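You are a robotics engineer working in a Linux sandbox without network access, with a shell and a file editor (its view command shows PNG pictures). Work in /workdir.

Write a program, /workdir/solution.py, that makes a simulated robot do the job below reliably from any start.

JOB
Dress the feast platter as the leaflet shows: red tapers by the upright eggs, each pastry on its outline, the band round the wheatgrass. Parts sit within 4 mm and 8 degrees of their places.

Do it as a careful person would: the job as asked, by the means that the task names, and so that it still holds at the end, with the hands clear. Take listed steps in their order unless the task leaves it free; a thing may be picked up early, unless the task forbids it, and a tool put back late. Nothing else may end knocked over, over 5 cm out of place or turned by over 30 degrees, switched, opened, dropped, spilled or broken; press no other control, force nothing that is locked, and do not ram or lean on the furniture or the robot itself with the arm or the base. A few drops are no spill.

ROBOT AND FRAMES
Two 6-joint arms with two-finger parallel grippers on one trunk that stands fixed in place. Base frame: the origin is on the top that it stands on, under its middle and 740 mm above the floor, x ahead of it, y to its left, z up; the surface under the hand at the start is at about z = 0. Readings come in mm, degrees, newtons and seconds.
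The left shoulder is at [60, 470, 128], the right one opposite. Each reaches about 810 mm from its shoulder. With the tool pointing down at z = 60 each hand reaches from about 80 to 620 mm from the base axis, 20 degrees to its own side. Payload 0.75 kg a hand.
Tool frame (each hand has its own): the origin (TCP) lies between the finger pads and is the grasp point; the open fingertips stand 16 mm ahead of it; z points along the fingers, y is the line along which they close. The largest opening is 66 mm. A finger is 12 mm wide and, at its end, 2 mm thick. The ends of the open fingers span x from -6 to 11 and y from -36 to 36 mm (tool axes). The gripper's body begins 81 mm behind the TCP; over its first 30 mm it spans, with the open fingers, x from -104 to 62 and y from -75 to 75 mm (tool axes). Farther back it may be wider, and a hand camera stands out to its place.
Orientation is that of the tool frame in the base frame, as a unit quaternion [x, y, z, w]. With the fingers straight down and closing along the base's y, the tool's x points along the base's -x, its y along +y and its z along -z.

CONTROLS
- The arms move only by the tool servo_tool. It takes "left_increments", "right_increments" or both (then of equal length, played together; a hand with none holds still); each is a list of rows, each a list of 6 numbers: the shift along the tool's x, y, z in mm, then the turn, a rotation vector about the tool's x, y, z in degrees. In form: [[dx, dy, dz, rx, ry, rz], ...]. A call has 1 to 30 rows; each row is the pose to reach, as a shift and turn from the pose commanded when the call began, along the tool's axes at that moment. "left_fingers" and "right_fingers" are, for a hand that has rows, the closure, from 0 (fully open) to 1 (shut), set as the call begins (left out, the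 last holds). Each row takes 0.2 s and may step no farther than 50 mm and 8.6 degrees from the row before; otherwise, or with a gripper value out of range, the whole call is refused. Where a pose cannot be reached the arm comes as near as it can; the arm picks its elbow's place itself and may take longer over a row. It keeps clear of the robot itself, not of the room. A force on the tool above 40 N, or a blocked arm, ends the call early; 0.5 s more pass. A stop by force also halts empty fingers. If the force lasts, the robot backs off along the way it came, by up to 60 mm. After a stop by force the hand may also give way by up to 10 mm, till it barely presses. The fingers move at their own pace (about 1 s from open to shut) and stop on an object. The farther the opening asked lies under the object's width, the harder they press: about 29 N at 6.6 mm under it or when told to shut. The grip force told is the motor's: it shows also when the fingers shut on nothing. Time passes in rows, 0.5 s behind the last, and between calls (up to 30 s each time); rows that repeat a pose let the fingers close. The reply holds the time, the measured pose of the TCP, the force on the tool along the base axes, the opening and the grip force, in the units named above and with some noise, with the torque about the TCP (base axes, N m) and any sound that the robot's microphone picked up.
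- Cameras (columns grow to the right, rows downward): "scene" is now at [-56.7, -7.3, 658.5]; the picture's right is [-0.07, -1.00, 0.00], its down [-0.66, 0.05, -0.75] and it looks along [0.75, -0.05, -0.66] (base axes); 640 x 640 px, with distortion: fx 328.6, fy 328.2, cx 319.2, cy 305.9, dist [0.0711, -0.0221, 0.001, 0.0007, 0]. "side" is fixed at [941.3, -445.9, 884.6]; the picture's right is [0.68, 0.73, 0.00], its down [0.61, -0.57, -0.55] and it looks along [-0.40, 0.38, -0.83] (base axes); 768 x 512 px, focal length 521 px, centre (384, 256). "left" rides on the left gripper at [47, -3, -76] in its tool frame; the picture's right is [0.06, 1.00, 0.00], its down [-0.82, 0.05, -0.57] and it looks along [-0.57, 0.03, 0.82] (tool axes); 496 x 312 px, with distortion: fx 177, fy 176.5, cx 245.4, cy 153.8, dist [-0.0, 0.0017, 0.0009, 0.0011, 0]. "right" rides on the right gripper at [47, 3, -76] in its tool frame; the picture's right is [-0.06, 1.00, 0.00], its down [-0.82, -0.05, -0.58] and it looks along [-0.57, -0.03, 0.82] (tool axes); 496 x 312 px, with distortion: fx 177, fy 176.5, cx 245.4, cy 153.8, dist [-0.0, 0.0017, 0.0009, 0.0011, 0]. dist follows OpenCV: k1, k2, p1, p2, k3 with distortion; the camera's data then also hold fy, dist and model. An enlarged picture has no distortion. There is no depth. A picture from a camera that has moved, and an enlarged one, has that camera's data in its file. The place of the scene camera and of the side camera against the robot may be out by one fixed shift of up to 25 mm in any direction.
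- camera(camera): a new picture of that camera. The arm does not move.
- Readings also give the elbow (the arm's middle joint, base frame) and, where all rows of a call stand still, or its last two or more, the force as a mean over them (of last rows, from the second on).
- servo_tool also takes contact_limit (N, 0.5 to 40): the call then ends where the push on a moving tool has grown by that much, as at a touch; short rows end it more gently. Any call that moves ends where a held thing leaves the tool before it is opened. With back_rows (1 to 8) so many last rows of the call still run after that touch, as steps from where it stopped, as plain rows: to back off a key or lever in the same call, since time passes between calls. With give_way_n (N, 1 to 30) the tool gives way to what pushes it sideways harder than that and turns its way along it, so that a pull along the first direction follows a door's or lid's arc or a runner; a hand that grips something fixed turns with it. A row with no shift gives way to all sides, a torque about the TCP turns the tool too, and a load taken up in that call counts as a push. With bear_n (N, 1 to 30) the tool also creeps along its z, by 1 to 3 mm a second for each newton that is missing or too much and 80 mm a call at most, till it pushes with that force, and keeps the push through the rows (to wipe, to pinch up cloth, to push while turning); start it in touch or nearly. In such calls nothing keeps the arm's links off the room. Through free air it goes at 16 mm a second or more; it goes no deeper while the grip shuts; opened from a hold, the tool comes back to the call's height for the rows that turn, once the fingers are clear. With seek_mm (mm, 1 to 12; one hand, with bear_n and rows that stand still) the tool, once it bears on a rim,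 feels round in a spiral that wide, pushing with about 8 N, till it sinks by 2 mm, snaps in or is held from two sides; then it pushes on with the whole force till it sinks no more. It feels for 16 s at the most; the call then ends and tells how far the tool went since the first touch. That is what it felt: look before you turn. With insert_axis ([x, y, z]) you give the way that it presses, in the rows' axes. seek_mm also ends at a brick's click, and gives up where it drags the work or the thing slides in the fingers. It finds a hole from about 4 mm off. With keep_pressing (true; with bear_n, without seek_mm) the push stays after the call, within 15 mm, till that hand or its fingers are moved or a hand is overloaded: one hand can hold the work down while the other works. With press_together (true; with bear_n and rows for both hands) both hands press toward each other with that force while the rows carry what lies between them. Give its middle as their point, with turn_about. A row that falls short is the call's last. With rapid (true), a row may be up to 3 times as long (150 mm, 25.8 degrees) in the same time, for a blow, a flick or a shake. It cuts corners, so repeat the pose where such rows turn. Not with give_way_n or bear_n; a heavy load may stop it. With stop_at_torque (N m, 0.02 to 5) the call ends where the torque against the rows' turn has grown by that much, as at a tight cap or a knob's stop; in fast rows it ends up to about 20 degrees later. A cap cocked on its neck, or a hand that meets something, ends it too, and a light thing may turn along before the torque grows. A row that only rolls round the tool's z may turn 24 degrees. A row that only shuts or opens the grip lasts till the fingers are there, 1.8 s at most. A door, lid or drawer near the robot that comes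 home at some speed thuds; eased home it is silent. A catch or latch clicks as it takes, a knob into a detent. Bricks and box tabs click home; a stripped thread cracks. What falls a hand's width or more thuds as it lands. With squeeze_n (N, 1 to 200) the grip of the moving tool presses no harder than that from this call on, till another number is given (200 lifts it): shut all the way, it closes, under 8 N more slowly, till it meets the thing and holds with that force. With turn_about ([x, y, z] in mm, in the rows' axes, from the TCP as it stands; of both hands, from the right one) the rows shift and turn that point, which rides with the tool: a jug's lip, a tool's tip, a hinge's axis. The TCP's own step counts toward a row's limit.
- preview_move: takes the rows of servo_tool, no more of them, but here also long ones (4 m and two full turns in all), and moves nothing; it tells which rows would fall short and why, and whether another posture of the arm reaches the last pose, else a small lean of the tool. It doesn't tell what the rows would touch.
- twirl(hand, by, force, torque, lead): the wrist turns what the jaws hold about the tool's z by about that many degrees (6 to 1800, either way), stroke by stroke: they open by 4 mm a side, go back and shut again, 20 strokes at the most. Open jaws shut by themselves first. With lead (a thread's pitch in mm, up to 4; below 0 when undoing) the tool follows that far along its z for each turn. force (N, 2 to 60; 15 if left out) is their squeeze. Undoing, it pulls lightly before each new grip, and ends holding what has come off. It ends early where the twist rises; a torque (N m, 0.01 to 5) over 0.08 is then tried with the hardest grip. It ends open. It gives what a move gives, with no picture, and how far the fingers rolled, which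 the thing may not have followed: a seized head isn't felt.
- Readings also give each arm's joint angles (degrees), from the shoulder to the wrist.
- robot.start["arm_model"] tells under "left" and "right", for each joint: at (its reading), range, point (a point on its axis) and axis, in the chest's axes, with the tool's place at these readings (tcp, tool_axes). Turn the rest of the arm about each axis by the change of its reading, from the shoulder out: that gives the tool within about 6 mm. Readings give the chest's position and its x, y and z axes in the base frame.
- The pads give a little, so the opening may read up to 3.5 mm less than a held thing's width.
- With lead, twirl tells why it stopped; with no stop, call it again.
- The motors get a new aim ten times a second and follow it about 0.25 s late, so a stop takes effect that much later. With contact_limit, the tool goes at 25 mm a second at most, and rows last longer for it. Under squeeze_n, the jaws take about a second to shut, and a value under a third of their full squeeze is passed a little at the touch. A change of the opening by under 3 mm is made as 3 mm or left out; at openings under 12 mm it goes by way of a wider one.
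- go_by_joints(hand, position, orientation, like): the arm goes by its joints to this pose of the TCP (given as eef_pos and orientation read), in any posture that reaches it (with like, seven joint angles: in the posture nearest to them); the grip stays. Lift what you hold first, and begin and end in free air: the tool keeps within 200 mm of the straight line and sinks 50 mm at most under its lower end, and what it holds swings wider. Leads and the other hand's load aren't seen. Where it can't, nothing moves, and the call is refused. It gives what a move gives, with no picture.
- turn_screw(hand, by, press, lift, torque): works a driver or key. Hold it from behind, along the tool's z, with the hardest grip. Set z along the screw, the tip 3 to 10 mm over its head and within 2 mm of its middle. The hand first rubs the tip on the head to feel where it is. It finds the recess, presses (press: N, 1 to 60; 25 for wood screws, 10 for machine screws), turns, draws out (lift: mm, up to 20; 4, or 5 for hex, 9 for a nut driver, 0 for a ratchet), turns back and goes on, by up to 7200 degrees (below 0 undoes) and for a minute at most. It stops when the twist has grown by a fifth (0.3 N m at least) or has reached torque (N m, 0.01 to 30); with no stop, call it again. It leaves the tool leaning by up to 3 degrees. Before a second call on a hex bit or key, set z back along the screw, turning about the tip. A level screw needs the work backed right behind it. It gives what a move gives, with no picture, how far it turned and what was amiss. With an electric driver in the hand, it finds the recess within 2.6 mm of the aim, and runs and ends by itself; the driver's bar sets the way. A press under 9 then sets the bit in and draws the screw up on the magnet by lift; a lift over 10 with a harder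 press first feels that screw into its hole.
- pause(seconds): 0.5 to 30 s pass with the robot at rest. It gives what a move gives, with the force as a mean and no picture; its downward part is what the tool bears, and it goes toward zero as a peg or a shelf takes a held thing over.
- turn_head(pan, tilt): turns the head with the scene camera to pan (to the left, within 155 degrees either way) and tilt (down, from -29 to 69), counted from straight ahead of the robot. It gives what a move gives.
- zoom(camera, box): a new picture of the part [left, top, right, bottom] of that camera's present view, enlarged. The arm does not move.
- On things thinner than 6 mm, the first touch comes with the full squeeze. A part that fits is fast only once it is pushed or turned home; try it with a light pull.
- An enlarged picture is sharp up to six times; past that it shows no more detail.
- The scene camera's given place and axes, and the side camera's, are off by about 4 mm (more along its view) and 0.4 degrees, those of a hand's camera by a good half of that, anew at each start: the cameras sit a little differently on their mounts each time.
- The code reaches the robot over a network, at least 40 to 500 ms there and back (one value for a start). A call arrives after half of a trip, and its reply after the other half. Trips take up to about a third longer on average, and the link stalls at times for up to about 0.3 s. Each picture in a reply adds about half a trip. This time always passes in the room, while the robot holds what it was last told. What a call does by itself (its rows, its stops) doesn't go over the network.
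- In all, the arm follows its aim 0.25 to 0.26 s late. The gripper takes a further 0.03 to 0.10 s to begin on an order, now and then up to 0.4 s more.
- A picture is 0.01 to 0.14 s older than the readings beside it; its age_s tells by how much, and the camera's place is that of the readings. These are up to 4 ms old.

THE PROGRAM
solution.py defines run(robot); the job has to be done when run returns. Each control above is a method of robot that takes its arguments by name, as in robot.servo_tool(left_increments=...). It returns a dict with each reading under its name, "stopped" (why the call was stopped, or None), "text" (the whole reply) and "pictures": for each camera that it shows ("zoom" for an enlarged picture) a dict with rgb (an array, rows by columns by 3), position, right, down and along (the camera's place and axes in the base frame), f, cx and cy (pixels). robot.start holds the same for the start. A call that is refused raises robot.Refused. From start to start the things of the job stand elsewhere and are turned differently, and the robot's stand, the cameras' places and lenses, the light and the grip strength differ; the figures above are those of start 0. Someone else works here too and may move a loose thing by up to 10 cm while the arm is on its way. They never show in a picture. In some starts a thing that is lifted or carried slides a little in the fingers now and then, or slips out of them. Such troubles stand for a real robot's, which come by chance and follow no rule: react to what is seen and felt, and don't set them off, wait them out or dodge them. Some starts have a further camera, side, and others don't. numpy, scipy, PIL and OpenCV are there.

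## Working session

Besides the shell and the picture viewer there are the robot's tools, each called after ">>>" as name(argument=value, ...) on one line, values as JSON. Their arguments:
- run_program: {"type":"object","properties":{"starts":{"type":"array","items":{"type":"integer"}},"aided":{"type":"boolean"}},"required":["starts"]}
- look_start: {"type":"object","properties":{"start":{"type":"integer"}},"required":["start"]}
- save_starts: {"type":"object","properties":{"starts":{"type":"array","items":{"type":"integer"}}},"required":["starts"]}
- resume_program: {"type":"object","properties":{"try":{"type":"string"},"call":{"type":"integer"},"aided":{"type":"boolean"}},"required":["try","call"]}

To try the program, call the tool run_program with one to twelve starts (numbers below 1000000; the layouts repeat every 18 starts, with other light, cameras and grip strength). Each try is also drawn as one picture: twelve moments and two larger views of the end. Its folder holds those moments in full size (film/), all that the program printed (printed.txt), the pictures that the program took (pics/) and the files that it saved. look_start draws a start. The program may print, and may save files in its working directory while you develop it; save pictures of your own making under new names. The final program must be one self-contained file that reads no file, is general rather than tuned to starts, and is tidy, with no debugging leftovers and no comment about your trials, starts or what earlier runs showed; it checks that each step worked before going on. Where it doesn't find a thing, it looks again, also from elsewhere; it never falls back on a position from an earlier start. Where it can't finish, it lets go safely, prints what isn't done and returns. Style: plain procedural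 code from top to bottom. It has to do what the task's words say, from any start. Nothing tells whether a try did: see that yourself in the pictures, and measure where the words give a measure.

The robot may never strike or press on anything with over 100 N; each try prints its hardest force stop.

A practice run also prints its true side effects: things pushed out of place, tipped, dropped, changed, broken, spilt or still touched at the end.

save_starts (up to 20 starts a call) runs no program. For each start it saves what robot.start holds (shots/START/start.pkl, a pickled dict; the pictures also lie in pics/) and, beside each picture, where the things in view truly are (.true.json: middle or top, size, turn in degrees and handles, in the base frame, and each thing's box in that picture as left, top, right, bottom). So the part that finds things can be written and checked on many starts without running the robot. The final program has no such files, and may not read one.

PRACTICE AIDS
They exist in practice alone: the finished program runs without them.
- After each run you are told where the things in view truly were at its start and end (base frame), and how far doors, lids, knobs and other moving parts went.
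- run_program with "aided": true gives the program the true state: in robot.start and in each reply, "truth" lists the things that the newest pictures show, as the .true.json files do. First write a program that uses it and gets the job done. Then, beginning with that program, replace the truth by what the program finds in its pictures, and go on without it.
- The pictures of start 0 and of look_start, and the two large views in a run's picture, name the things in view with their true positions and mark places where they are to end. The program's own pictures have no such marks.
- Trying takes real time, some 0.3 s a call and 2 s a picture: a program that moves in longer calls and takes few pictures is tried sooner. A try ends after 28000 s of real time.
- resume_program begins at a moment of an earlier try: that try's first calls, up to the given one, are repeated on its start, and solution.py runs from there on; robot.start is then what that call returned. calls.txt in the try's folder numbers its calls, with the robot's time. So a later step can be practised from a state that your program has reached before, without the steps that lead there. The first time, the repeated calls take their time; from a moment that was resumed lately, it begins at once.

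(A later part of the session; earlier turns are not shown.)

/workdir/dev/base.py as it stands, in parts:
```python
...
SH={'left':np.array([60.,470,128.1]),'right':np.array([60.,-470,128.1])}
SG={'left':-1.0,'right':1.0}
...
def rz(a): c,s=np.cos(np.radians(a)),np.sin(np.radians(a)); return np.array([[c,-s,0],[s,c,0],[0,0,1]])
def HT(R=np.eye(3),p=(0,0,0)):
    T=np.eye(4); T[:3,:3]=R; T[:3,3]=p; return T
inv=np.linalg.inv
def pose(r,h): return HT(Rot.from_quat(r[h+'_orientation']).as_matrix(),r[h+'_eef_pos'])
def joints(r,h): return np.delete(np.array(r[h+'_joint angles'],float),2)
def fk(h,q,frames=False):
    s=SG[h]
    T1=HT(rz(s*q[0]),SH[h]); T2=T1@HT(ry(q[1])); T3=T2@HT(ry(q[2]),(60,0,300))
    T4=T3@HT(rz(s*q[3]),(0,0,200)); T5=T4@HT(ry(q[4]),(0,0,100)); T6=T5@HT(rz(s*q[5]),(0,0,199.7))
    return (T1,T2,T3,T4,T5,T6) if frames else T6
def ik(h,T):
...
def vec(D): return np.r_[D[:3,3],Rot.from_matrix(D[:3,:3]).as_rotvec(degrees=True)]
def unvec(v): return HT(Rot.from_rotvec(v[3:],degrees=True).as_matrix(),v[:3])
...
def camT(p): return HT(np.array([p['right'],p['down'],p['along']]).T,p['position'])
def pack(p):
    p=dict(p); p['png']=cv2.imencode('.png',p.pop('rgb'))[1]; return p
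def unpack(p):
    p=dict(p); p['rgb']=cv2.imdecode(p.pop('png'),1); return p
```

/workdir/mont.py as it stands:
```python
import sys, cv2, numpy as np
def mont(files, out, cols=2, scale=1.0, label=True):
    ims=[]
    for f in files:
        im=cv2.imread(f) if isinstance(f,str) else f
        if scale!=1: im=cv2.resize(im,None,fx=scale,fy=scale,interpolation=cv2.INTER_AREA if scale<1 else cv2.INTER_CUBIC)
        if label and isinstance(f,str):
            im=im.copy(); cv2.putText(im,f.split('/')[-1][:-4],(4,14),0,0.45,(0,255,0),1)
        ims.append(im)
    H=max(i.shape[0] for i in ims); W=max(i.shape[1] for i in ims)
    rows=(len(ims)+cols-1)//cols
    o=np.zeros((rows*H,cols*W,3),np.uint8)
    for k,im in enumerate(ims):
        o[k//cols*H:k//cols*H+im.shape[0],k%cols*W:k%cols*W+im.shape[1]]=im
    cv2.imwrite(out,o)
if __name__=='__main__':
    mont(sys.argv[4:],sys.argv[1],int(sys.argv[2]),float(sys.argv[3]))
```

View /workdir/pics/m.png

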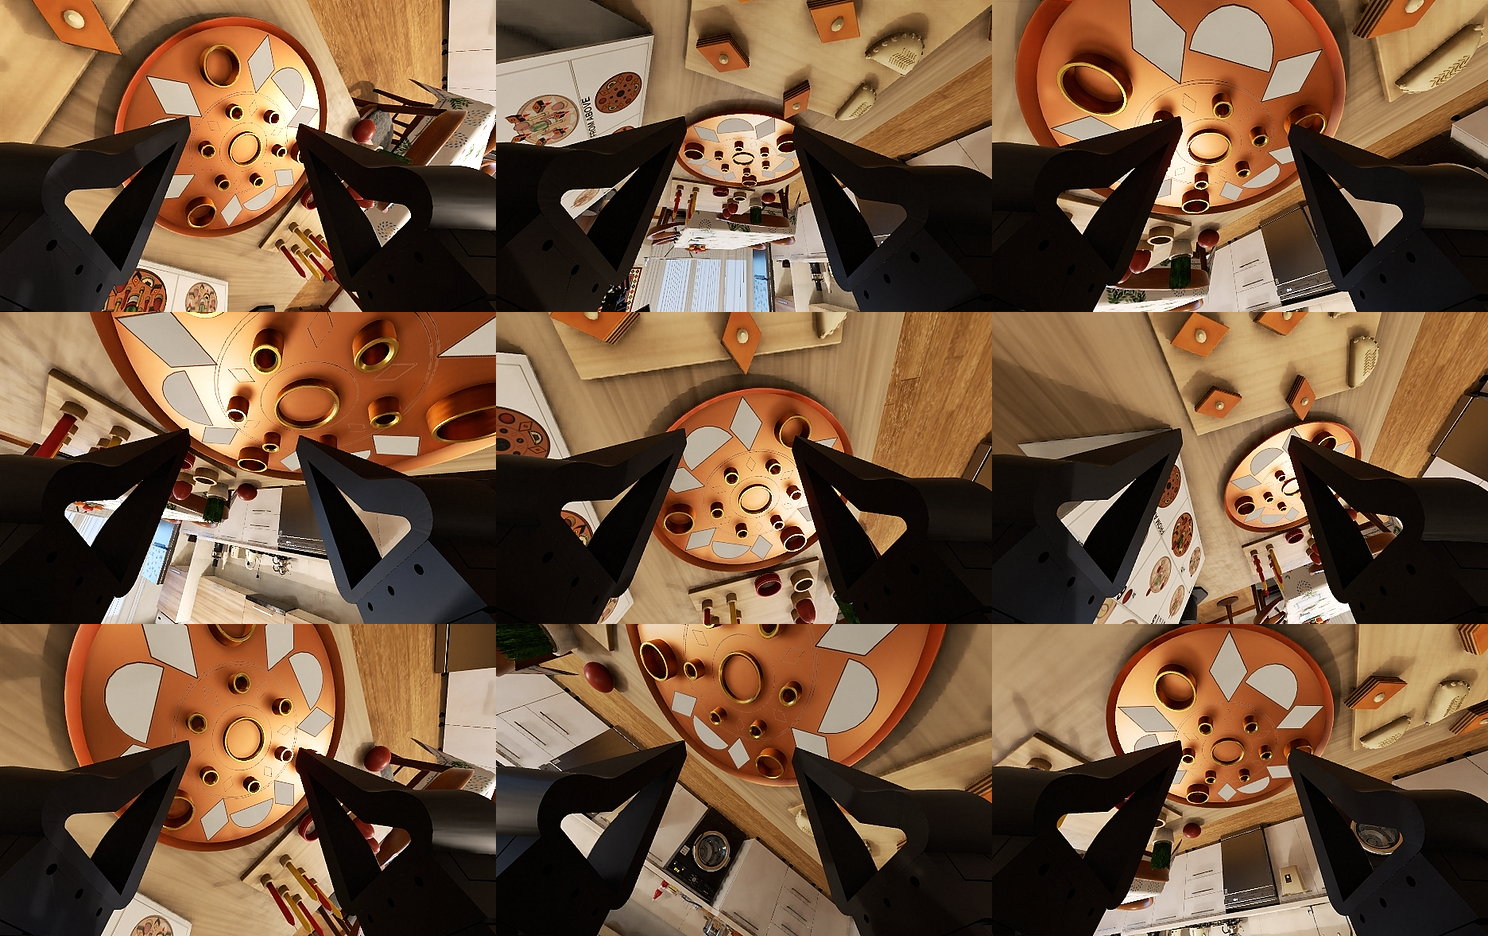

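```bash
cd /workdir; cat > dev/viz.py <<'EOF'
from base import *
def K(p): return np.array([[p['f'],0,p['cx']],[0,p['f'],p['cy']],[0,0,1.]])
def project(p,C,X):
    c=(np.asarray(X,float)-C[:3,3])@C[:3,:3]
    return c[...,:2]/c[...,2:]*p['f']+[p['cx'],p['cy']]
def rectify(p,C,F,half,res):
    n=int(2*half/res); g=(np.arange(n)+0.5)*res-half
    X=np.stack([np.tile(g,(n,1)),np.tile(-g[:,None],(1,n)),np.zeros((n,n))],-1)@F[:3,:3].T+F[:3,3]
    u=project(p,C,X).astype(np.float32)-0.5
    return cv2.remap(p['rgb'],u[...,0],u[...,1],cv2.INTER_CUBIC)
EOF
cat > /tmp/a.py <<'EOF'
import sys; sys.path[:0]=['dev','.']
from viz import *
from mont import mont
d=pickle.load(open('runs/003_start2/data.pkl','rb'))
ims=[]
for i in (0,9):
    c,p=d['fixed'][i]; p=unpack(p)
    im=rectify(p,camT(p),HT(p=(520,-40,4)),190,0.4)
    for k in range(-180,181,20):
        v=int((k+190)/0.4); cv2.line(im,(v,0),(v,8),(0,255,0)); cv2.line(im,(0,v),(8,v),(0,255,0))
    ims.append(im[...,::-1])
mont(ims,'pics/m.png',2)
EOF
python3 /tmp/a.py
```

```text
(no output)
```

View /workdir/pics/m.png

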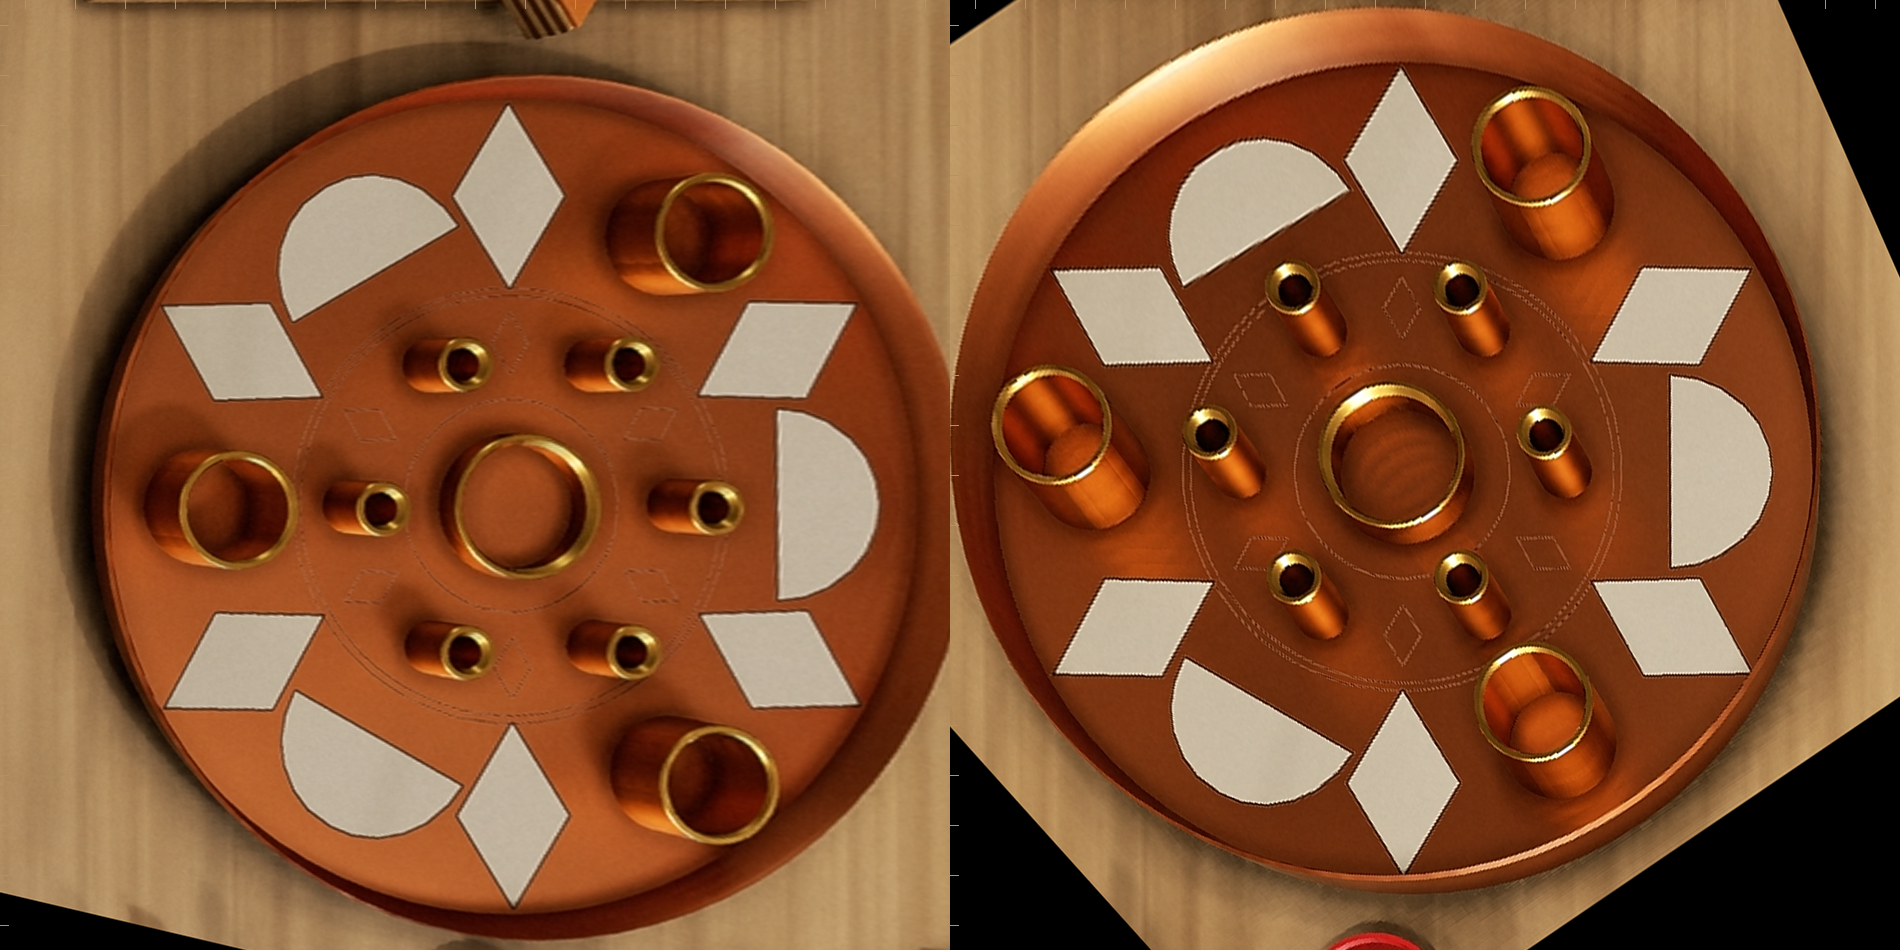

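```bash
cd /workdir; cat >> dev/viz.py <<'EOF'
def sample(img,uv):
    sh=uv.shape[:-1]; u=(uv.reshape(-1,2)-0.5).astype(np.float32); n=len(u); pad=(-n)%1000
    u=np.vstack([u,np.zeros((pad,2),np.float32)]).reshape(-1,1000,2)
    o=cv2.remap(img,u[...,0],u[...,1],cv2.INTER_LINEAR,borderMode=cv2.BORDER_CONSTANT,borderValue=np.nan)
    return o.reshape((n+pad,)+img.shape[2:])[:n].reshape(sh+img.shape[2:])
def polygon_edge(V,step):
    P=[];N=[]
    for a,b in zip(V,np.roll(V,-1,0)):
        L=np.linalg.norm(b-a); n=max(1,int(L/step)); t=(b-a)/L
        for k in range(n): P.append(a+(b-a)*(k+.5)/n); N.append([t[1],-t[0]])
    return np.array(P),np.array(N)
def outlines(m,step=3.0):
    P=[];N=[];I=[]
    dia=np.array([[m[0],0],[(m[0]+m[1])/2,-m[2]],[m[1],0],[(m[0]+m[1])/2,m[2]]])
    a=np.radians(np.linspace(-90,90,25)); moon=np.c_[m[3]+m[5]*np.cos(a),m[4]*np.sin(a)]
    for i,(V,ang) in enumerate([(dia,30+60*k) for k in range(6)]+[(moon,120*k) for k in range(3)]):
        p,n=polygon_edge(V,step); R=rz(ang)[:2,:2]
        P.append(p@R.T);N.append(n@R.T);I+=[i]*len(p)
    P=np.vstack(P);N=np.vstack(N)
    return np.c_[P,np.zeros(len(P))],np.c_[N,np.zeros(len(P))],np.array(I)
def find_edges(p,C,X,N,reach):
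    u=project(p,C,X); t=np.cross([0,0,1],N)
    tu=project(p,C,X+t*0.5)-u; n=np.c_[tu[:,1],-tu[:,0]]; n/=np.linalg.norm(n,axis=1)[:,None]
    n*=np.sign(np.sum(n*(project(p,C,X+N*.5)-u),1))[:,None]
    s=np.arange(-reach-2,reach+2.01,0.5)
    v=sample(p['f32'],u[:,None]+n[:,None]*s[:,None])
    b=v[...,2]; g=b[:,:-4]*0
    g=b[:,1:-3]-b[:,3:-1]
    ins=v[:,:-4]; out=v[:,4:]
    ok=(ins[...,2]>0.55*ins[...,0])&(ins[...,2]>60)&(out[...,0]>45)
    g=np.nan_to_num(g); k=np.argmax(np.where(ok,g,0)[:,1:-1],1)+1; i=np.arange(len(k))
    a,b_,c=g[i,k-1],g[i,k],g[i,k+1]
    off=s[k+2]+0.5*np.clip(0.5*(a-c)/np.minimum(a-2*b_+c,-1e-3),-1,1)
    good=(b_>15)&ok[i,k]&(((X-C[:3,3])@C[:3,2])>20)
    return u+n*off[:,None],n,good
def fit_cam(p,C,X,N,reaches=(8,5,3,2,2),prior=(30,8)):
    C0=C.copy()
    for reach in reaches:
        m,n,good=find_edges(p,C,X,N,reach); m,n,Xg=m[good],n[good],X[good]
        if len(m)<15: return C,0,9,None
        for it in range(3):
            f=lambda v:np.sum((project(p,C@unvec(v),Xg)-m)*n,1)
            r=f(np.zeros(6)); J=np.array([(f(e*1e-3)-r)/1e-3 for e in np.eye(6)]).T
            w=1/(1+(r/(0.25*reach))**2)**2/0.3**2
            Pm=np.diag(1/np.repeat(prior,3)**2.)
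            H=J.T@(J*w[:,None])+Pm
            C=C@unvec(-np.linalg.solve(H,J.T@(w*r)+Pm@vec(inv(C0)@C)))
    inl=np.abs(r)<0.8
    return C,inl.sum(),np.sqrt(np.mean(r[inl]**2)),H
def whiteness(p):
    f=p['f32']; ratio=f[...,2]/(f[...,0]+5)
    return cv2.GaussianBlur(np.where(f[...,0]<45,0,np.where(ratio>0.68,1.0,np.where(ratio<0.36,-1.0,0))).astype(np.float32),(0,0),1.0)
def coarse(p,C,X,N,span=8,step=1.0,roll=6):
    W=whiteness(p); best=(-1e9,C)
    ins=(X-N*5-C[:3,3])@C[:3,:3]; out=(X+N*4-C[:3,3])@C[:3,:3]
    g=np.array([(a,b,c) for a in np.arange(-span,span+.01,step) for b in np.arange(-span,span+.01,step) for c in np.arange(-roll,roll+.01,2)])
    R=Rot.from_rotvec(g,degrees=True).as_matrix()
    def sc(A):
        c=A[::2]@R; u=c[...,:2]/np.maximum(c[...,2:],1)*p['f']+[p['cx'],p['cy']]
        return np.nan_to_num(sample(W,u))
    s=(sc(ins)-sc(out)).sum(1); k=s.argmax()
    return C@HT(R[k])
def draw(p,C,X,col=(0,255,0),scale=2,im=None):
    if im is None: im=cv2.resize(p['rgb'][...,::-1],None,fx=scale,fy=scale,interpolation=cv2.INTER_CUBIC)
    X=np.asarray(X); X=X[(X-C[:3,3])@C[:3,2]>5]
    for u in project(p,C,X)*scale:
        if 0<=u[0]<im.shape[1] and 0<=u[1]<im.shape[0]: im[int(u[1]),int(u[0])]=col
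    return im
def load(p):
    p=unpack(p); p['f32']=p['rgb'].astype(np.float32); return p
EOF
cat > /tmp/a.py <<'EOF'
import sys; sys.path[:0]=['dev','.']
from viz import *
from scipy.optimize import least_squares
np.set_printoptions(precision=2,suppress=True,linewidth=170)
m=np.array([87.5,160.5,22.2,106.5,38,40.])
views=[]
for S,yaw in ((2,0),(3,0),(7,3)):
    d=pickle.load(open(f'runs/003_start{S}/data.pkl','rb'))
    F=HT(rz(yaw),np.r_[d['truth'][0]['centre'][:2],4])
    X,N,I=outlines(m)
    for i in (0,1,2,3,4,9,10,11,12,13):
        c,p=d['fixed'][i]; p=load(p); C=inv(F)@camT(p)
        C1=coarse(p,C,X,N,3,0.25,0)
        C2,n,rms,H=fit_cam(p,C1,X,N,(16,10,6,3,2,2))
        print(S,c,i,n,round(rms,2),p['f'],(C2[:3,3]-C[:3,3]),Rot.from_matrix(C2[:3,:3]@C[:3,:3].T).as_rotvec(degrees=True))
        if n>100: views.append([p,C2])
for it in range(3):
    X,N,I=outlines(m); obs=[find_edges(p,C,X,N,2) for p,C in views]
    base=m.copy()
    def res(v):
        mm=np.r_[v[0],248-v[0],v[1:5]]
        dia=np.array([[mm[0],0],[124,-mm[2]],[mm[1],0],[124,mm[2]]]); out=[]
        XX=outlines(mm)[0]
        if len(XX)!=len(X): XX=X+1e3
        for k,((p,C),(u,n,g)) in enumerate(zip(views,obs)):
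            out.append(np.sum((project(p,C@unvec(v[5+6*k:11+6*k]),XX[g])-u[g])*n[g],1))
        return np.concatenate(out)
    v=least_squares(res,np.r_[m[0],m[2:],np.zeros(6*len(views))],loss='soft_l1',f_scale=.3,max_nfev=6).x
    m=np.r_[v[0],248-v[0],v[1:5]]; print(m,np.std(res(v)))
    for k in range(len(views)): views[k][1]=views[k][1]@unvec(v[5+6*k:11+6*k])
pickle.dump([(pack({k:v for k,v in p.items() if k!='f32'}),C) for p,C in views],open('/tmp/views.pkl','wb'))
EOF
python3 /tmp/a.py
```

```text
2 scene 0 424 0.3 1331.1 [-15.33  11.84  -0.56] [ 0.22 -0.09 -0.2 ]
2 scene 1 204 0.32 2308.3 [-14.53  10.66  -0.81] [ 0.27 -0.07 -0.13]
2 scene 2 205 0.33 2116.9 [-15.57  11.25  -1.1 ] [ 0.26 -0.12 -0.19]
2 scene 3 228 0.29 2338.6 [-15.25  12.39  -1.69] [ 0.19 -0.14 -0.22]
2 scene 4 243 0.31 2114.8 [-15.12  12.43  -1.72] [ 0.19 -0.13 -0.22]
2 side 9 407 0.31 1815.4 [ 5.58  1.58 -0.12] [-0.14 -0.07 -0.13]
2 side 10 172 0.32 3075.8 [-0.48 -0.25  0.78] [-0.07 -0.38 -0.32]
2 side 11 172 0.3 3202.5 [ 6.95  1.39 -0.54] [-0.13 -0.   -0.1 ]
2 side 12 194 0.28 2822.0 [ 4.99 -0.14 -0.5 ] [-0.06 -0.08 -0.2 ]
2 side 13 203 0.32 2969.0 [7.35 3.43 0.57] [-0.33  0.08 -0.14]
3 scene 0 421 0.32 1326.2 [-26.49   2.59  -4.97] [-0.15 -0.22  0.32]
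3 scene 1 220 0.33 2330.5 [-26.22   1.67  -6.64] [-0.1  -0.29  0.35]
3 scene 2 183 0.28 2097.0 [-26.8    1.98  -5.99] [-0.12 -0.28  0.34]
3 scene 3 236 0.31 2332.9 [-26.88   3.04  -6.05] [-0.19 -0.28  0.31]
3 scene 4 192 0.26 2121.9 [-26.59   3.42  -6.67] [-0.21 -0.3   0.29]
3 side 9 389 0.27 2536.0 [-7.81 13.42  1.5 ] [-0.07 -0.07  0.11]
3 side 10 189 0.31 4061.5 [-8.09 14.62  0.58] [-0.12 -0.06  0.14]
3 side 11 122 0.28 4187.4 [ -3.55  13.94 -11.55] [-0.29  0.35  0.15]
3 side 12 160 0.36 4287.1 [-20.98  10.04  13.12] [ 0.29 -0.65  0.32]
3 side 13 172 0.32 4391.7 [-7.38 14.99  0.23] [-0.14 -0.03  0.14]
7 scene 0 417 0.3 1283.8 [-1.32  4.6  -3.99] [ 0.11 -0.21 -0.12]
7 scene 1 187 0.31 2251.1 [-2.16  3.9  -5.35] [ 0.15 -0.31 -0.1 ]
7 scene 2 216 0.34 2043.1 [ 0.05  2.34 -3.72] [ 0.29 -0.11 -0.1 ]
7 scene 3 207 0.31 2251.1 [-1.64  5.95 -5.31] [ 0.02 -0.28 -0.16]
7 scene 4 224 0.3 2041.2 [-1.78  4.86 -4.61] [ 0.08 -0.25 -0.12]
7 side 9 398 0.28 1900.9 [13.07 12.88  1.89] [-0.23 -0.05 -0.17]
7 side 10 173 0.27 2986.1 [13.67 13.73  1.35] [-0.28 -0.01 -0.17]
7 side 11 147 0.3 3092.7 [13.28 12.69  2.91] [-0.18 -0.06 -0.19]
7 side 12 160 0.33 3274.7 [ 6.37 14.66 -2.27] [-0.48 -0.33  0.  ]
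7 side 13 175 0.32 3330.6 [13.3  12.49  3.23] [-0.18 -0.08 -0.21]
[ 87.53 160.47  22.14 107.07  37.96  40.04] 0.4203899887832639
[ 87.57 160.43  22.14 107.55  37.85  39.46] 0.3299656924310268
[ 87.57 160.43  22.14 107.38  37.88  39.62] 0.2955929166753776
```

```bash
cd /workdir; cat > /tmp/b.py <<'EOF'
import sys; sys.path[:0]=['dev','.']
from viz import *
np.set_printoptions(precision=1,suppress=True,linewidth=170)
m=np.array([87.57,160.43,22.14,107.38,37.88,39.62]); X,N,I=outlines(m,2.5)
res={}
for S,yaw in ((2,0),(3,0),(7,3)):
    d=pickle.load(open(f'runs/003_start{S}/data.pkl','rb'))
    F=HT(rz(yaw),np.r_[d['truth'][0]['centre'][:2],4])
    if S==3: F[:2,3]=580,-59
    for h in SH:
        L=[]
        for i,s in enumerate(d['shots']):
            if s['h']!=h: continue
            p=load(s['pic']); C=inv(F)@camT(p)
            C1=coarse(p,C,X,N,12,1,8)
            C2,n,rms,H=fit_cam(p,C1,X,N,(10,8,6,4,3,2,2))
            T=pose(s['r'],h); CT=inv(T)@camT(p); Tt=F@C2@inv(CT)
            q=joints(s['r'],h); qt=ik(h,Tt)
            if H is None or n<90: continue
            L.append(dict(i=i,q=q,T=T,Tt=Tt,C=F@C2,H=H,CT=CT,n=n,cmd=s['cmd'],force=s['r'][h+'_contact_force']))
            if qt is not None and (S==2 and len(L)<22): print(S,h,i,n,round(rms,2),q,'dq',qt-q,'dT',Tt[:3,3]-T[:3,3],vec(inv(T)@Tt)[3:],'ce',q-ik(h,s['cmd']))
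        res[S,h]=L; print(S,h,len(L))
pickle.dump(res,open('/tmp/pnp.pkl','wb'))
EOF
python3 /tmp/b.py
```

```text
2 left 0 467 0.39 [ 42.9  35.   56.2  -7.1  61.1 -89.7] dq [-0.1 -1.  -0.2 -1.5  1.3 -3.8] dT [ 1.8  7.4 10.7] [0.2 1.5 4.3] ce [ 0.2  0.7  0.  -0.3  1.   0.2]
2 left 1 507 0.26 [57.4 31.3 58.4 -7.1 58.3 91.4] dq [ 1.4 -1.9  1.9 -2.2  0.3 -1.8] dT [-11.5   1.8   7. ] [-0.1 -1.1  4.3] ce [-0.2  1.9  0.2  0.2  0.2 -0.4]
2 left 2 469 0.32 [48.8 47.9 31.8 22.6 76.8 52.5] dq [ 0.8 -3.1  4.2 -1.7 -0.5 -3.1] dT [-8.8  5.7  5.7] [-1.5 -0.6  3.8] ce [ 0.1  0.2  1.3 -0.3 -0.5 -0. ]
2 left 3 355 0.41 [ 17.5  36.5  51.2  30.6  93.7 -71.2] dq [-1.1  1.2 -2.4 -1.4  2.8 -3.8] dT [ 4.4 14.1 -1.3] [0.7 1.8 3.4] ce [-0.1  0.2  1.3 -0.2 -0.3 -0.1]
2 left 4 302 0.36 [ 27.7  21.1  72.9  13.   75.6 -41.2] dq [-1.2 -0.3 -1.1 -1.2  3.  -4.2] dT [ 1.4 14.5  5.7] [0.1 2.1 3.7] ce [-0.   2.1 -0.1  0.2  0.3 -0. ]
2 left 5 402 0.28 [ 57.4  39.4  51.6  -7.3  80.  -19.2] dq [ 0.7 -1.5  1.1 -2.4  1.2 -2.9] dT [-2.5  6.9  8.5] [-1.8  1.5  3.8] ce [ 0.2  0.1  1.4  0.1 -0.3  0.2]
2 left 6 265 0.37 [ 24.5  -0.2 101.8  19.6  62.5 -50.1] dq [-0.8  0.5 -4.3 -3.1  6.3 -2.9] dT [ 3.  12.1 13.8] [0.5 3.6 4.5] ce [ 0.2  1.3  0.1 -0.4  0.3  0.2]
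2 left 7 414 0.37 [ 22.6  38.5  49.2  30.2  86.5 -60.3] dq [-1.   0.7 -1.6 -1.3  2.7 -3.7] dT [ 3.  13.1 -0.9] [0.5 2.  3.4] ce [ 0.4  0.8 -0.  -0.4  0.3  0.2]
2 left 8 402 0.32 [47.7 22.1 75.5 -7.5 69.   8.7] dq [ 0.1 -2.3  1.8 -1.2  1.1 -3.7] dT [-5.6 10.4  9.7] [-1.2  0.3  4.1] ce [ 0.1  2.1 -0.3  0.3  0.  -0.5]
2 left 9 401 0.32 [47.7 22.1 75.5 -7.6 69.   9. ] dq [ 0.1 -2.3  1.8 -1.2  1.  -3.5] dT [-5.6 10.   9.3] [-1.2  0.3  4.1] ce [-0.1  1.9 -0.4  0.3  0.3 -0.4]
2 left 10 398 0.33 [47.7 22.1 75.5 -7.6 69.4  9. ] dq [ 0.  -2.4  1.8 -1.1  1.  -3.7] dT [-5.3 10.8  9.7] [-1.1  0.3  4.1] ce [-0.1  1.8  0.6  0.2 -0.2 -0.3]
2 left 11 399 0.33 [47.7 22.1 75.3 -7.6 69.9  9. ] dq [ 0.3 -2.2  1.7 -1.5  1.1 -3.3] dT [-5.9  9.7  9.5] [-1.4  0.3  4.1] ce [-0.   2.   0.6  0.2 -0.1 -0.2]
2 left 12 430 0.29 [50.2 46.  43.  -9.6 80.9  8.1] dq [ 0.6 -2.7  3.5 -1.9 -0.2 -2.8] dT [-5.7  7.3  8.8] [-1.8  0.3  3.8] ce [0.1 0.4 0.9 0.1 0.2 0.4]
2 left 13 395 0.35 [ 15.2  41.7  41.4  28.4  98.2 -64.6] dq [-1.   2.9 -5.6 -1.4  4.6 -2.7] dT [ 5.1 14.1 -0.3] [0.8 2.1 2.9] ce [-0.   1.1 -0.5 -0.3  0.3  0.5]
2 left 14 408 0.21 [ 52.   21.9  78.6 -13.4  58.   77. ] dq [ 1.2 -1.8  1.5 -1.7  0.8 -2.4] dT [-10.3   2.5   7.2] [-0.6 -1.   4.4] ce [0.  0.6 0.4 0.  0.  0.2]
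2 left 15 292 0.35 [20.3 40.1 43.6 30.5 88.  26.9] dq [-0.3  0.8 -3.2 -1.7  4.2 -1.9] dT [-2.3  8.6  4.7] [-2.3  1.1  2.8] ce [-0.2  0.1  1.  -0.4 -0.1  0.2]
2 left 16 320 0.38 [ 41.6   2.5 104.2  -5.1  54.6 -70. ] dq [-0.9 -2.1  0.5 -1.   1.7 -4.9] dT [-0.1 13.5 10.5] [-0.2  1.3  4.5] ce [-0.1  1.5  0.1  0.1  0.2  0.3]
2 left 17 361 0.35 [ 21.5  14.6  83.5  31.7  57.2 -75.8] dq [-1.4  0.2 -1.1 -1.4  3.  -3.8] dT [ 1.7 13.3 -0.2] [1.3 1.7 3.9] ce [ 0.1  0.8  0.5 -0.5 -0.2 -0.2]
2 left 18 320 0.32 [51.2 43.5 55.2  3.7 48.6 14.3] dq [ 0.6 -2.9  4.7 -1.8 -1.5 -3.1] dT [-8.3  8.2  2.8] [-0.9  0.1  4.7] ce [ 0.1  0.5  1.  -0.1 -0.2  0. ]
2 left 19 430 0.29 [40.6  7.5 96.7 27.  46.1 65. ] dq [ 0.9 -2.2  1.3 -2.2  1.3 -2.2] dT [-11.7   5.3   6.6] [-1.1 -0.3  4.7] ce [ 0.4  1.6  0.3 -0.1 -0.3 -0.1]
2 left 20 490 0.28 [54.7 36.  54.5 -0.9 77.1 90.7] dq [ 1.5 -1.6  1.2 -2.   0.6 -2.2] dT [-9.6  0.8  8.3] [-0.2 -1.6  4. ] ce [-0.1  0.2  0.7  0.5 -0.  -0.4]
2 left 60
2 right 60 435 0.26 [ 57.4  38.2  59.3 -33.3  84.9  49.3] dq [ 0.7 -0.7  0.8 -0.6  0.2 -0.7] dT [-4.5  1.1  3. ] [ 0.3 -0.5 -1.4] ce [-0.1  0.7 -0.1  0.6  0.5 -0.5]
2 right 61 442 0.28 [ 59.1  43.8  49.7 -26.2  86.2  76.2] dq [ 0.7 -0.6  1.  -0.6 -0.4 -0.4] dT [-5.1  2.4  1.3] [-0.2 -0.6 -1.3] ce [-0.5  0.8  0.5  0.3 -0.2 -0.6]
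2 right 62 606 0.23 [ 25.6  35.3  43.2  18.8  91.4 -96.2] dq [ 0.  -0.6  0.6 -0.8 -0.5 -1.6] dT [ 0.9 -2.1  2. ] [ 0.4  0.9 -1.6] ce [-0.1  1.   0.  -0.3  0.4  0.1]
2 right 63 509 0.2 [39.9 26.  60.3 10.3 82.6 -1.8] dq [ 0.2 -0.6  0.3 -0.8  0.2 -1.1] dT [-1.5 -1.7  2.9] [ 0.7  0.1 -1.6] ce [-0.1  1.6  1.1 -0.  -0.5 -0.3]
2 right 64 472 0.24 [ 25.7   7.9 102.3  36.2  55.4 -48.4] dq [-0.1 -0.7  0.6 -0.7  0.2 -1.5] dT [-1.6 -3.6  1. ] [ 0.4  0.5 -2. ] ce [-0.1  1.6 -0.2 -0.7  0.2  0.1]
2 right 65 568 0.25 [ 41.9   8.1 102.5   3.9  47.9 -58. ] dq [ 0.3 -0.5  0.1 -0.9  0.3 -1. ] dT [-0.8 -1.   3.2] [ 0.5  0.4 -2. ] ce [-0.3  0.4  0.3  0.   0.1 -0.1]
2 right 66 609 0.23 [39.4  9.9 81.3  5.6 68.5 28.3] dq [ 0.2 -0.7  0.2 -0.5  0.5 -1.3] dT [-2.6 -1.9  3.8] [ 0.4 -0.1 -1.7] ce [-0.1  0.4  0.7 -0.1  0.2 -0.4]
2 right 67 489 0.19 [ 44.8  21.7  69.3  -8.1  92.8 -49.2] dq [ 0.3 -0.5  0.1 -0.8  0.1 -1.2] dT [ 0.1 -1.2  3.7] [ 0.7  0.4 -1.5] ce [-0.3  0.6  0.3  0.3  0.1  0.1]
2 right 68 453 0.25 [ 55.4  32.9  72.9 -24.3  63.4  37.1] dq [ 0.6 -0.4  0.3 -0.6  0.4 -0.8] dT [-3.6  1.1  2.7] [ 0.4 -0.3 -1.7] ce [-0.1  0.5  0.9  0.4  0.2 -0.3]
2 right 69 451 0.26 [ 55.4  32.9  73.3 -24.3  63.   37.2] dq [ 0.6 -0.5  0.4 -0.7  0.2 -0.7] dT [-3.7  1.4  2.3] [ 0.4 -0.3 -1.7] ce [-0.   1.5 -0.3  0.5  0.4 -0.3]
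2 right 70 453 0.25 [ 55.4  32.9  73.3 -24.4  62.7  37.3] dq [ 0.6 -0.4  0.4 -0.8  0.3 -0.6] dT [-3.6  1.3  2.3] [ 0.4 -0.3 -1.7] ce [-0.   1.  -0.1  0.4  0.3 -0.4]
2 right 71 456 0.25 [ 55.7  32.9  73.3 -24.4  63.   37.6] dq [ 0.7 -0.5  0.4 -0.7  0.2 -0.8] dT [-3.8  1.4  2.4] [ 0.4 -0.3 -1.7] ce [-0.4  0.7  0.7  0.5  0.  -0.5]
2 right 72 376 0.19 [ 44.9  42.1  40.1  -5.8  79.9 -18.9] dq [ 0.2 -0.2 -0.2 -0.6  0.4 -1.4] dT [-0.3 -0.7  3.4] [ 0.6  0.3 -1.7] ce [-0.1  1.  -0.4 -0.1  0.9  0.1]
2 right 73 568 0.21 [ 31.8  26.8  65.8  -0.5  74.1 -98.6] dq [ 0.  -0.4  0.2 -0.7 -0.3 -1.3] dT [ 1.5 -1.4  3.1] [ 0.5  0.8 -1.6] ce [-0.1  2.   0.  -0.  -0.1 -0.1]
2 right 74 467 0.24 [ 57.2  41.4  45.5 -13.5  88.9  75.8] dq [ 0.6 -0.2 -0.3 -0.4  0.8 -1. ] dT [-4.7  2.2  3.9] [ 0.1 -0.2 -1.5] ce [-0.2  0.7  0.8  0.  -0.3 -0.1]
2 right 75 362 0.29 [43.8 41.5 54.8 -3.3 68.1 58.3] dq [ 0.5 -0.5  0.7 -0.6 -0.1 -0.9] dT [-3.4  1.2  1.5] [ 0.3 -0.4 -1.7] ce [-0.3  1.7 -0.6 -0.   0.6 -0. ]
2 right 76 443 0.27 [52.7 48.8 32.7 -2.1 96.8  3.2] dq [ 0.5 -0.6  0.8 -0.8 -0.1 -0.8] dT [-3.1  0.5  2.2] [ 0.9 -0.  -1.3] ce [-0.   0.4  1.2 -0.  -0.3  0.3]
2 right 77 509 0.22 [  20.6   31.5   63.3   29.    85.9 -111.1] dq [-0.1 -0.4  0.2 -0.7 -0.2 -1.6] dT [ 1.4 -2.2  0.5] [ 0.1  0.9 -1.7] ce [-0.1  0.6  0.7 -0.5 -0.5  0.1]
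2 right 78 430 0.24 [ 60.8  42.6  45.  -13.3  76.   90.2] dq [ 0.8 -0.5  0.5 -0.6 -0.2 -0.6] dT [-5.9  3.1  2.7] [-0.3 -0.3 -1.5] ce [ 0.   0.2  1.5  0.  -0.5 -0. ]
2 right 79 439 0.2 [ 49.5  47.1  37.4  -8.7  91.1 -61.2] dq [ 0.4 -0.  -0.6 -0.8  0.4 -1.2] dT [-0.2  0.9  3. ] [ 0.6  0.7 -1.5] ce [-0.   0.7  0.5  0.2  0.1 -0.2]
2 right 80 497 0.22 [ 31.3  47.3  39.   14.9  94.4 -90.6] dq [ 0.1 -0.4  0.6 -0.8 -0.6 -1.5] dT [ 1.4 -1.4  0.6] [ 0.4  0.9 -1.5] ce [-0.3  1.1 -0.2 -0.4  0.2  0. ]
2 right 60
3 left 59
3 right 60
7 left 60
7 right 60
```

```bash
cd /workdir; cat > /tmp/c.py <<'EOF'
import sys; sys.path[:0]=['dev','.']
from viz import *
from scipy.optimize import least_squares
np.set_printoptions(precision=2,suppress=True,linewidth=190)
res=pickle.load(open('/tmp/pnp.pkl','rb'))
def torques(h,q):
    Fr=fk(h,q,True)
    com=[(1,(20,0,206),0.80),(2,(0,0,105),0.32),(3,(0,0,51),0.41),(4,(0,0,47),0.115),(5,(-15,0,-140),0.75)]
    ax=[Fr[0][:3,2]*SG[h],Fr[1][:3,1],Fr[2][:3,1],Fr[3][:3,2]*SG[h],Fr[4][:3,1],Fr[5][:3,2]*SG[h]]
    t=np.zeros(6)
    for k,c,m in com:
        x=(Fr[k]@np.r_[c,1])[:3]
        for j in range(k+1): t[j]+=np.cross(x-Fr[j][:3,3],[0,0,-9.81*m])@ax[j]/1000
    return t
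def fitm(key,terms,show=False):
    h=key[1]; L=res[key]
    if key==(3,'left'): L=L[5:]
    Q=[ik(h,l['T']) for l in L]; Q=[np.array(ikq) for ikq in Q]
    tq=[torques(h,q) for q in Q]
    dirs=[np.zeros(6)]; 
    for a,b in zip(Q[:-1],Q[1:]): dirs.append(np.where(np.abs(b-a)>0.5,np.sign(b-a),dirs[-1]))
    W=[np.linalg.cholesky(inv(inv(l['H'])*4+np.diag([.1]*3+[.03]*3)**2)).T for l in L]
    def err(v):
        E=[]
        for l,q,t,dr in zip(L,Q,tq,dirs):
            qq=q+v[:6]+v[18:24]*t+v[24:30]*dr+v[30:36]*np.tanh(t/0.02)+v[36:42]*(q-np.mean(Q,0))/100
            C=unvec(v[6:12])@fk(h,qq)@unvec(v[12:18])@l['CT']
            E.append(vec(inv(l['C'])@C))
        return np.array(E)
    sig=np.r_[[3]*6,[3,3,1,.3,.3,1] if 'base' in terms else [1e-3]*6,[5,5,5,4,4,4] if 'tool' in terms else [1e-3]*6,[1 if 'grav' in terms else 1e-4]*6,[1 if 'dir' in terms else 1e-4]*6,[1 if 'sgn' in terms else 1e-4]*6,[1 if 'gain' in terms else 1e-4]*6]
    o=least_squares(lambda v:np.r_[np.concatenate([w@e for w,e in zip(W,err(v*sig))]),v],np.zeros(42),loss='soft_l1',max_nfev=12)
    v=o.x*sig; E=err(v)
    Et=np.array([vec(l['CT']@unvec(e)@inv(l['CT'])) for e,l in zip(E,L)])
    print(key,terms,'cost %.0f'%o.cost,'rms tcp',1.48*np.median(np.abs(Et),0))
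    if show: print('  dq',v[:6],'base',v[6:12],'tool',v[12:18],'\n  grav',v[18:24],'dir',v[24:30],'sgn',v[30:36],'gain',v[36:42])
    return v
if __name__=='__main__':
  for key in res:
    if key[0]==2:
        fitm(key,['base']); fitm(key,['base','tool']); fitm(key,['base','tool','grav']); fitm(key,['base','tool','dir'])
    fitm(key,['base','tool','grav','dir','sgn','gain'],True)
EOF
time python3 /tmp/c.py
```

```text
(2, 'left') ['base'] cost 3070 rms tcp [4.05 5.86 2.18 0.34 0.51 0.16]
(2, 'left') ['base', 'tool'] cost 1271 rms tcp [1.89 1.96 1.77 0.76 0.56 0.15]
(2, 'left') ['base', 'tool', 'grav'] cost 1512 rms tcp [2.71 2.87 2.38 0.8  0.57 0.17]
(2, 'left') ['base', 'tool', 'dir'] cost 1171 rms tcp [1.64 2.52 1.24 0.55 0.59 0.11]
(2, 'left') ['base', 'tool', 'grav', 'dir', 'sgn', 'gain'] cost 1927 rms tcp [4.37 2.72 2.05 0.57 0.72 0.21]
  dq [ 0.55 -0.67  0.18 -1.74  0.41 -1.1 ] base [-0.2   0.33  0.01 -0.   -0.01  0.16] tool [ 2.66  0.81 -0.69 -0.26  0.71  1.97] 
  grav [-0.   -0.06  0.1   0.06  0.02  0.  ] dir [ 0.17  0.05 -0.06 -0.01  0.01 -0.06] sgn [ 0.   -0.07  0.02  0.23  0.05  0.02] gain [ 0.08  0.06 -0.09 -0.03  0.01 -0.02]
(2, 'right') ['base'] cost 1481 rms tcp [1.59 2.52 0.56 0.15 0.46 0.04]
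(2, 'right') ['base', 'tool'] cost 482 rms tcp [0.87 0.92 0.65 0.09 0.09 0.05]
(2, 'right') ['base', 'tool', 'grav'] cost 453 rms tcp [0.82 0.74 0.63 0.09 0.08 0.05]
(2, 'right') ['base', 'tool', 'dir'] cost 454 rms tcp [0.87 0.74 0.52 0.08 0.09 0.04]
(2, 'right') ['base', 'tool', 'grav', 'dir', 'sgn', 'gain'] cost 192 rms tcp [0.47 0.39 0.3  0.08 0.09 0.05]
  dq [ 0.55 -0.74 -0.07 -0.7   0.41 -0.48] base [-0.49  0.42  0.04  0.04  0.09 -0.34] tool [ 1.84 -1.4  -0.12  0.16  0.24 -0.83] 
  grav [ 0.    0.11 -0.18  0.16 -0.13 -0.01] dir [ 0.02  0.    0.01  0.03  0.01 -0.  ] sgn [ 0.   -0.08 -0.01 -0.02 -0.03  0.01] gain [ 1.08  0.16  0.92 -0.15  0.06  0.08]
(3, 'left') ['base', 'tool', 'grav', 'dir', 'sgn', 'gain'] cost 5897 rms tcp [2.3  1.28 3.8  0.29 0.56 0.12]
  dq [-2.08 -0.56  0.22  5.14  1.14 -0.89] base [ 0.22  0.58  0.01 -0.04  0.03  0.1 ] tool [-0.33  1.58 -0.88  0.53  0.15  1.57] 
  grav [ 0.   -0.02  0.08 -0.01  0.04 -0.  ] dir [ 0.07  0.06  0.01  0.03 -0.03  0.03] sgn [-0.   -0.06  0.02 -0.04  0.15 -0.05] gain [ 0.04  0.06  0.01 -0.04 -0.03  0.11]
(3, 'right') ['base', 'tool', 'grav', 'dir', 'sgn', 'gain'] cost 444 rms tcp [0.56 0.62 1.06 0.11 0.1  0.05]
  dq [ 0.56 -0.39  0.27 -2.26  0.78  0.49] base [ 0.23 -0.4   0.02 -0.06 -0.05  0.22] tool [ 0.68  1.48 -0.98 -0.09 -0.04  0.87] 
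  grav [-0.    0.05 -0.02  0.   -0.03 -0.01] dir [ 0.01  0.05  0.02 -0.01  0.01  0.01] sgn [-0.   -0.04  0.03  0.04 -0.02 -0.  ] gain [ 0.34  0.05  0.36  0.04 -0.07 -0.01]
(7, 'left') ['base', 'tool', 'grav', 'dir', 'sgn', 'gain'] cost 284 rms tcp [0.54 0.45 0.68 0.15 0.13 0.09]
  dq [-1.11 -0.43 -0.04  3.41  0.51 -0.14] base [ 0.57  5.17 -0.12  0.23 -0.1  -0.09] tool [-0.58 -0.88  0.04  0.06  0.14  0.26] 
  grav [ 0.    0.04 -0.01 -0.15  0.15 -1.19] dir [0.   0.   0.   0.01 0.   0.04] sgn [ 0.   -0.05 -0.    0.01 -0.01  0.09] gain [ 1.12  0.8   1.11 -0.08  0.31 -0.04]
(7, 'right') ['base', 'tool', 'grav', 'dir', 'sgn', 'gain'] cost 223 rms tcp [0.54 0.48 0.33 0.11 0.14 0.1 ]
  dq [ 0.42 -0.72 -0.22  0.9  -0.62  0.35] base [-0.46 -2.27  1.11 -0.11  0.6  -0.78] tool [-0.48 -0.07 -0.41 -0.14  0.1   0.62] 
  grav [ 0.    0.06 -0.1   0.63  0.59 -0.03] dir [-0.    0.01  0.01 -0.    0.    0.02] sgn [ 0.   -0.08 -0.03 -0.03 -0.08 -0.04] gain [1.16 1.   1.42 0.47 0.81 0.08]
real	0m51.084s
user	1m2.901s
sys	0m0.155s
```

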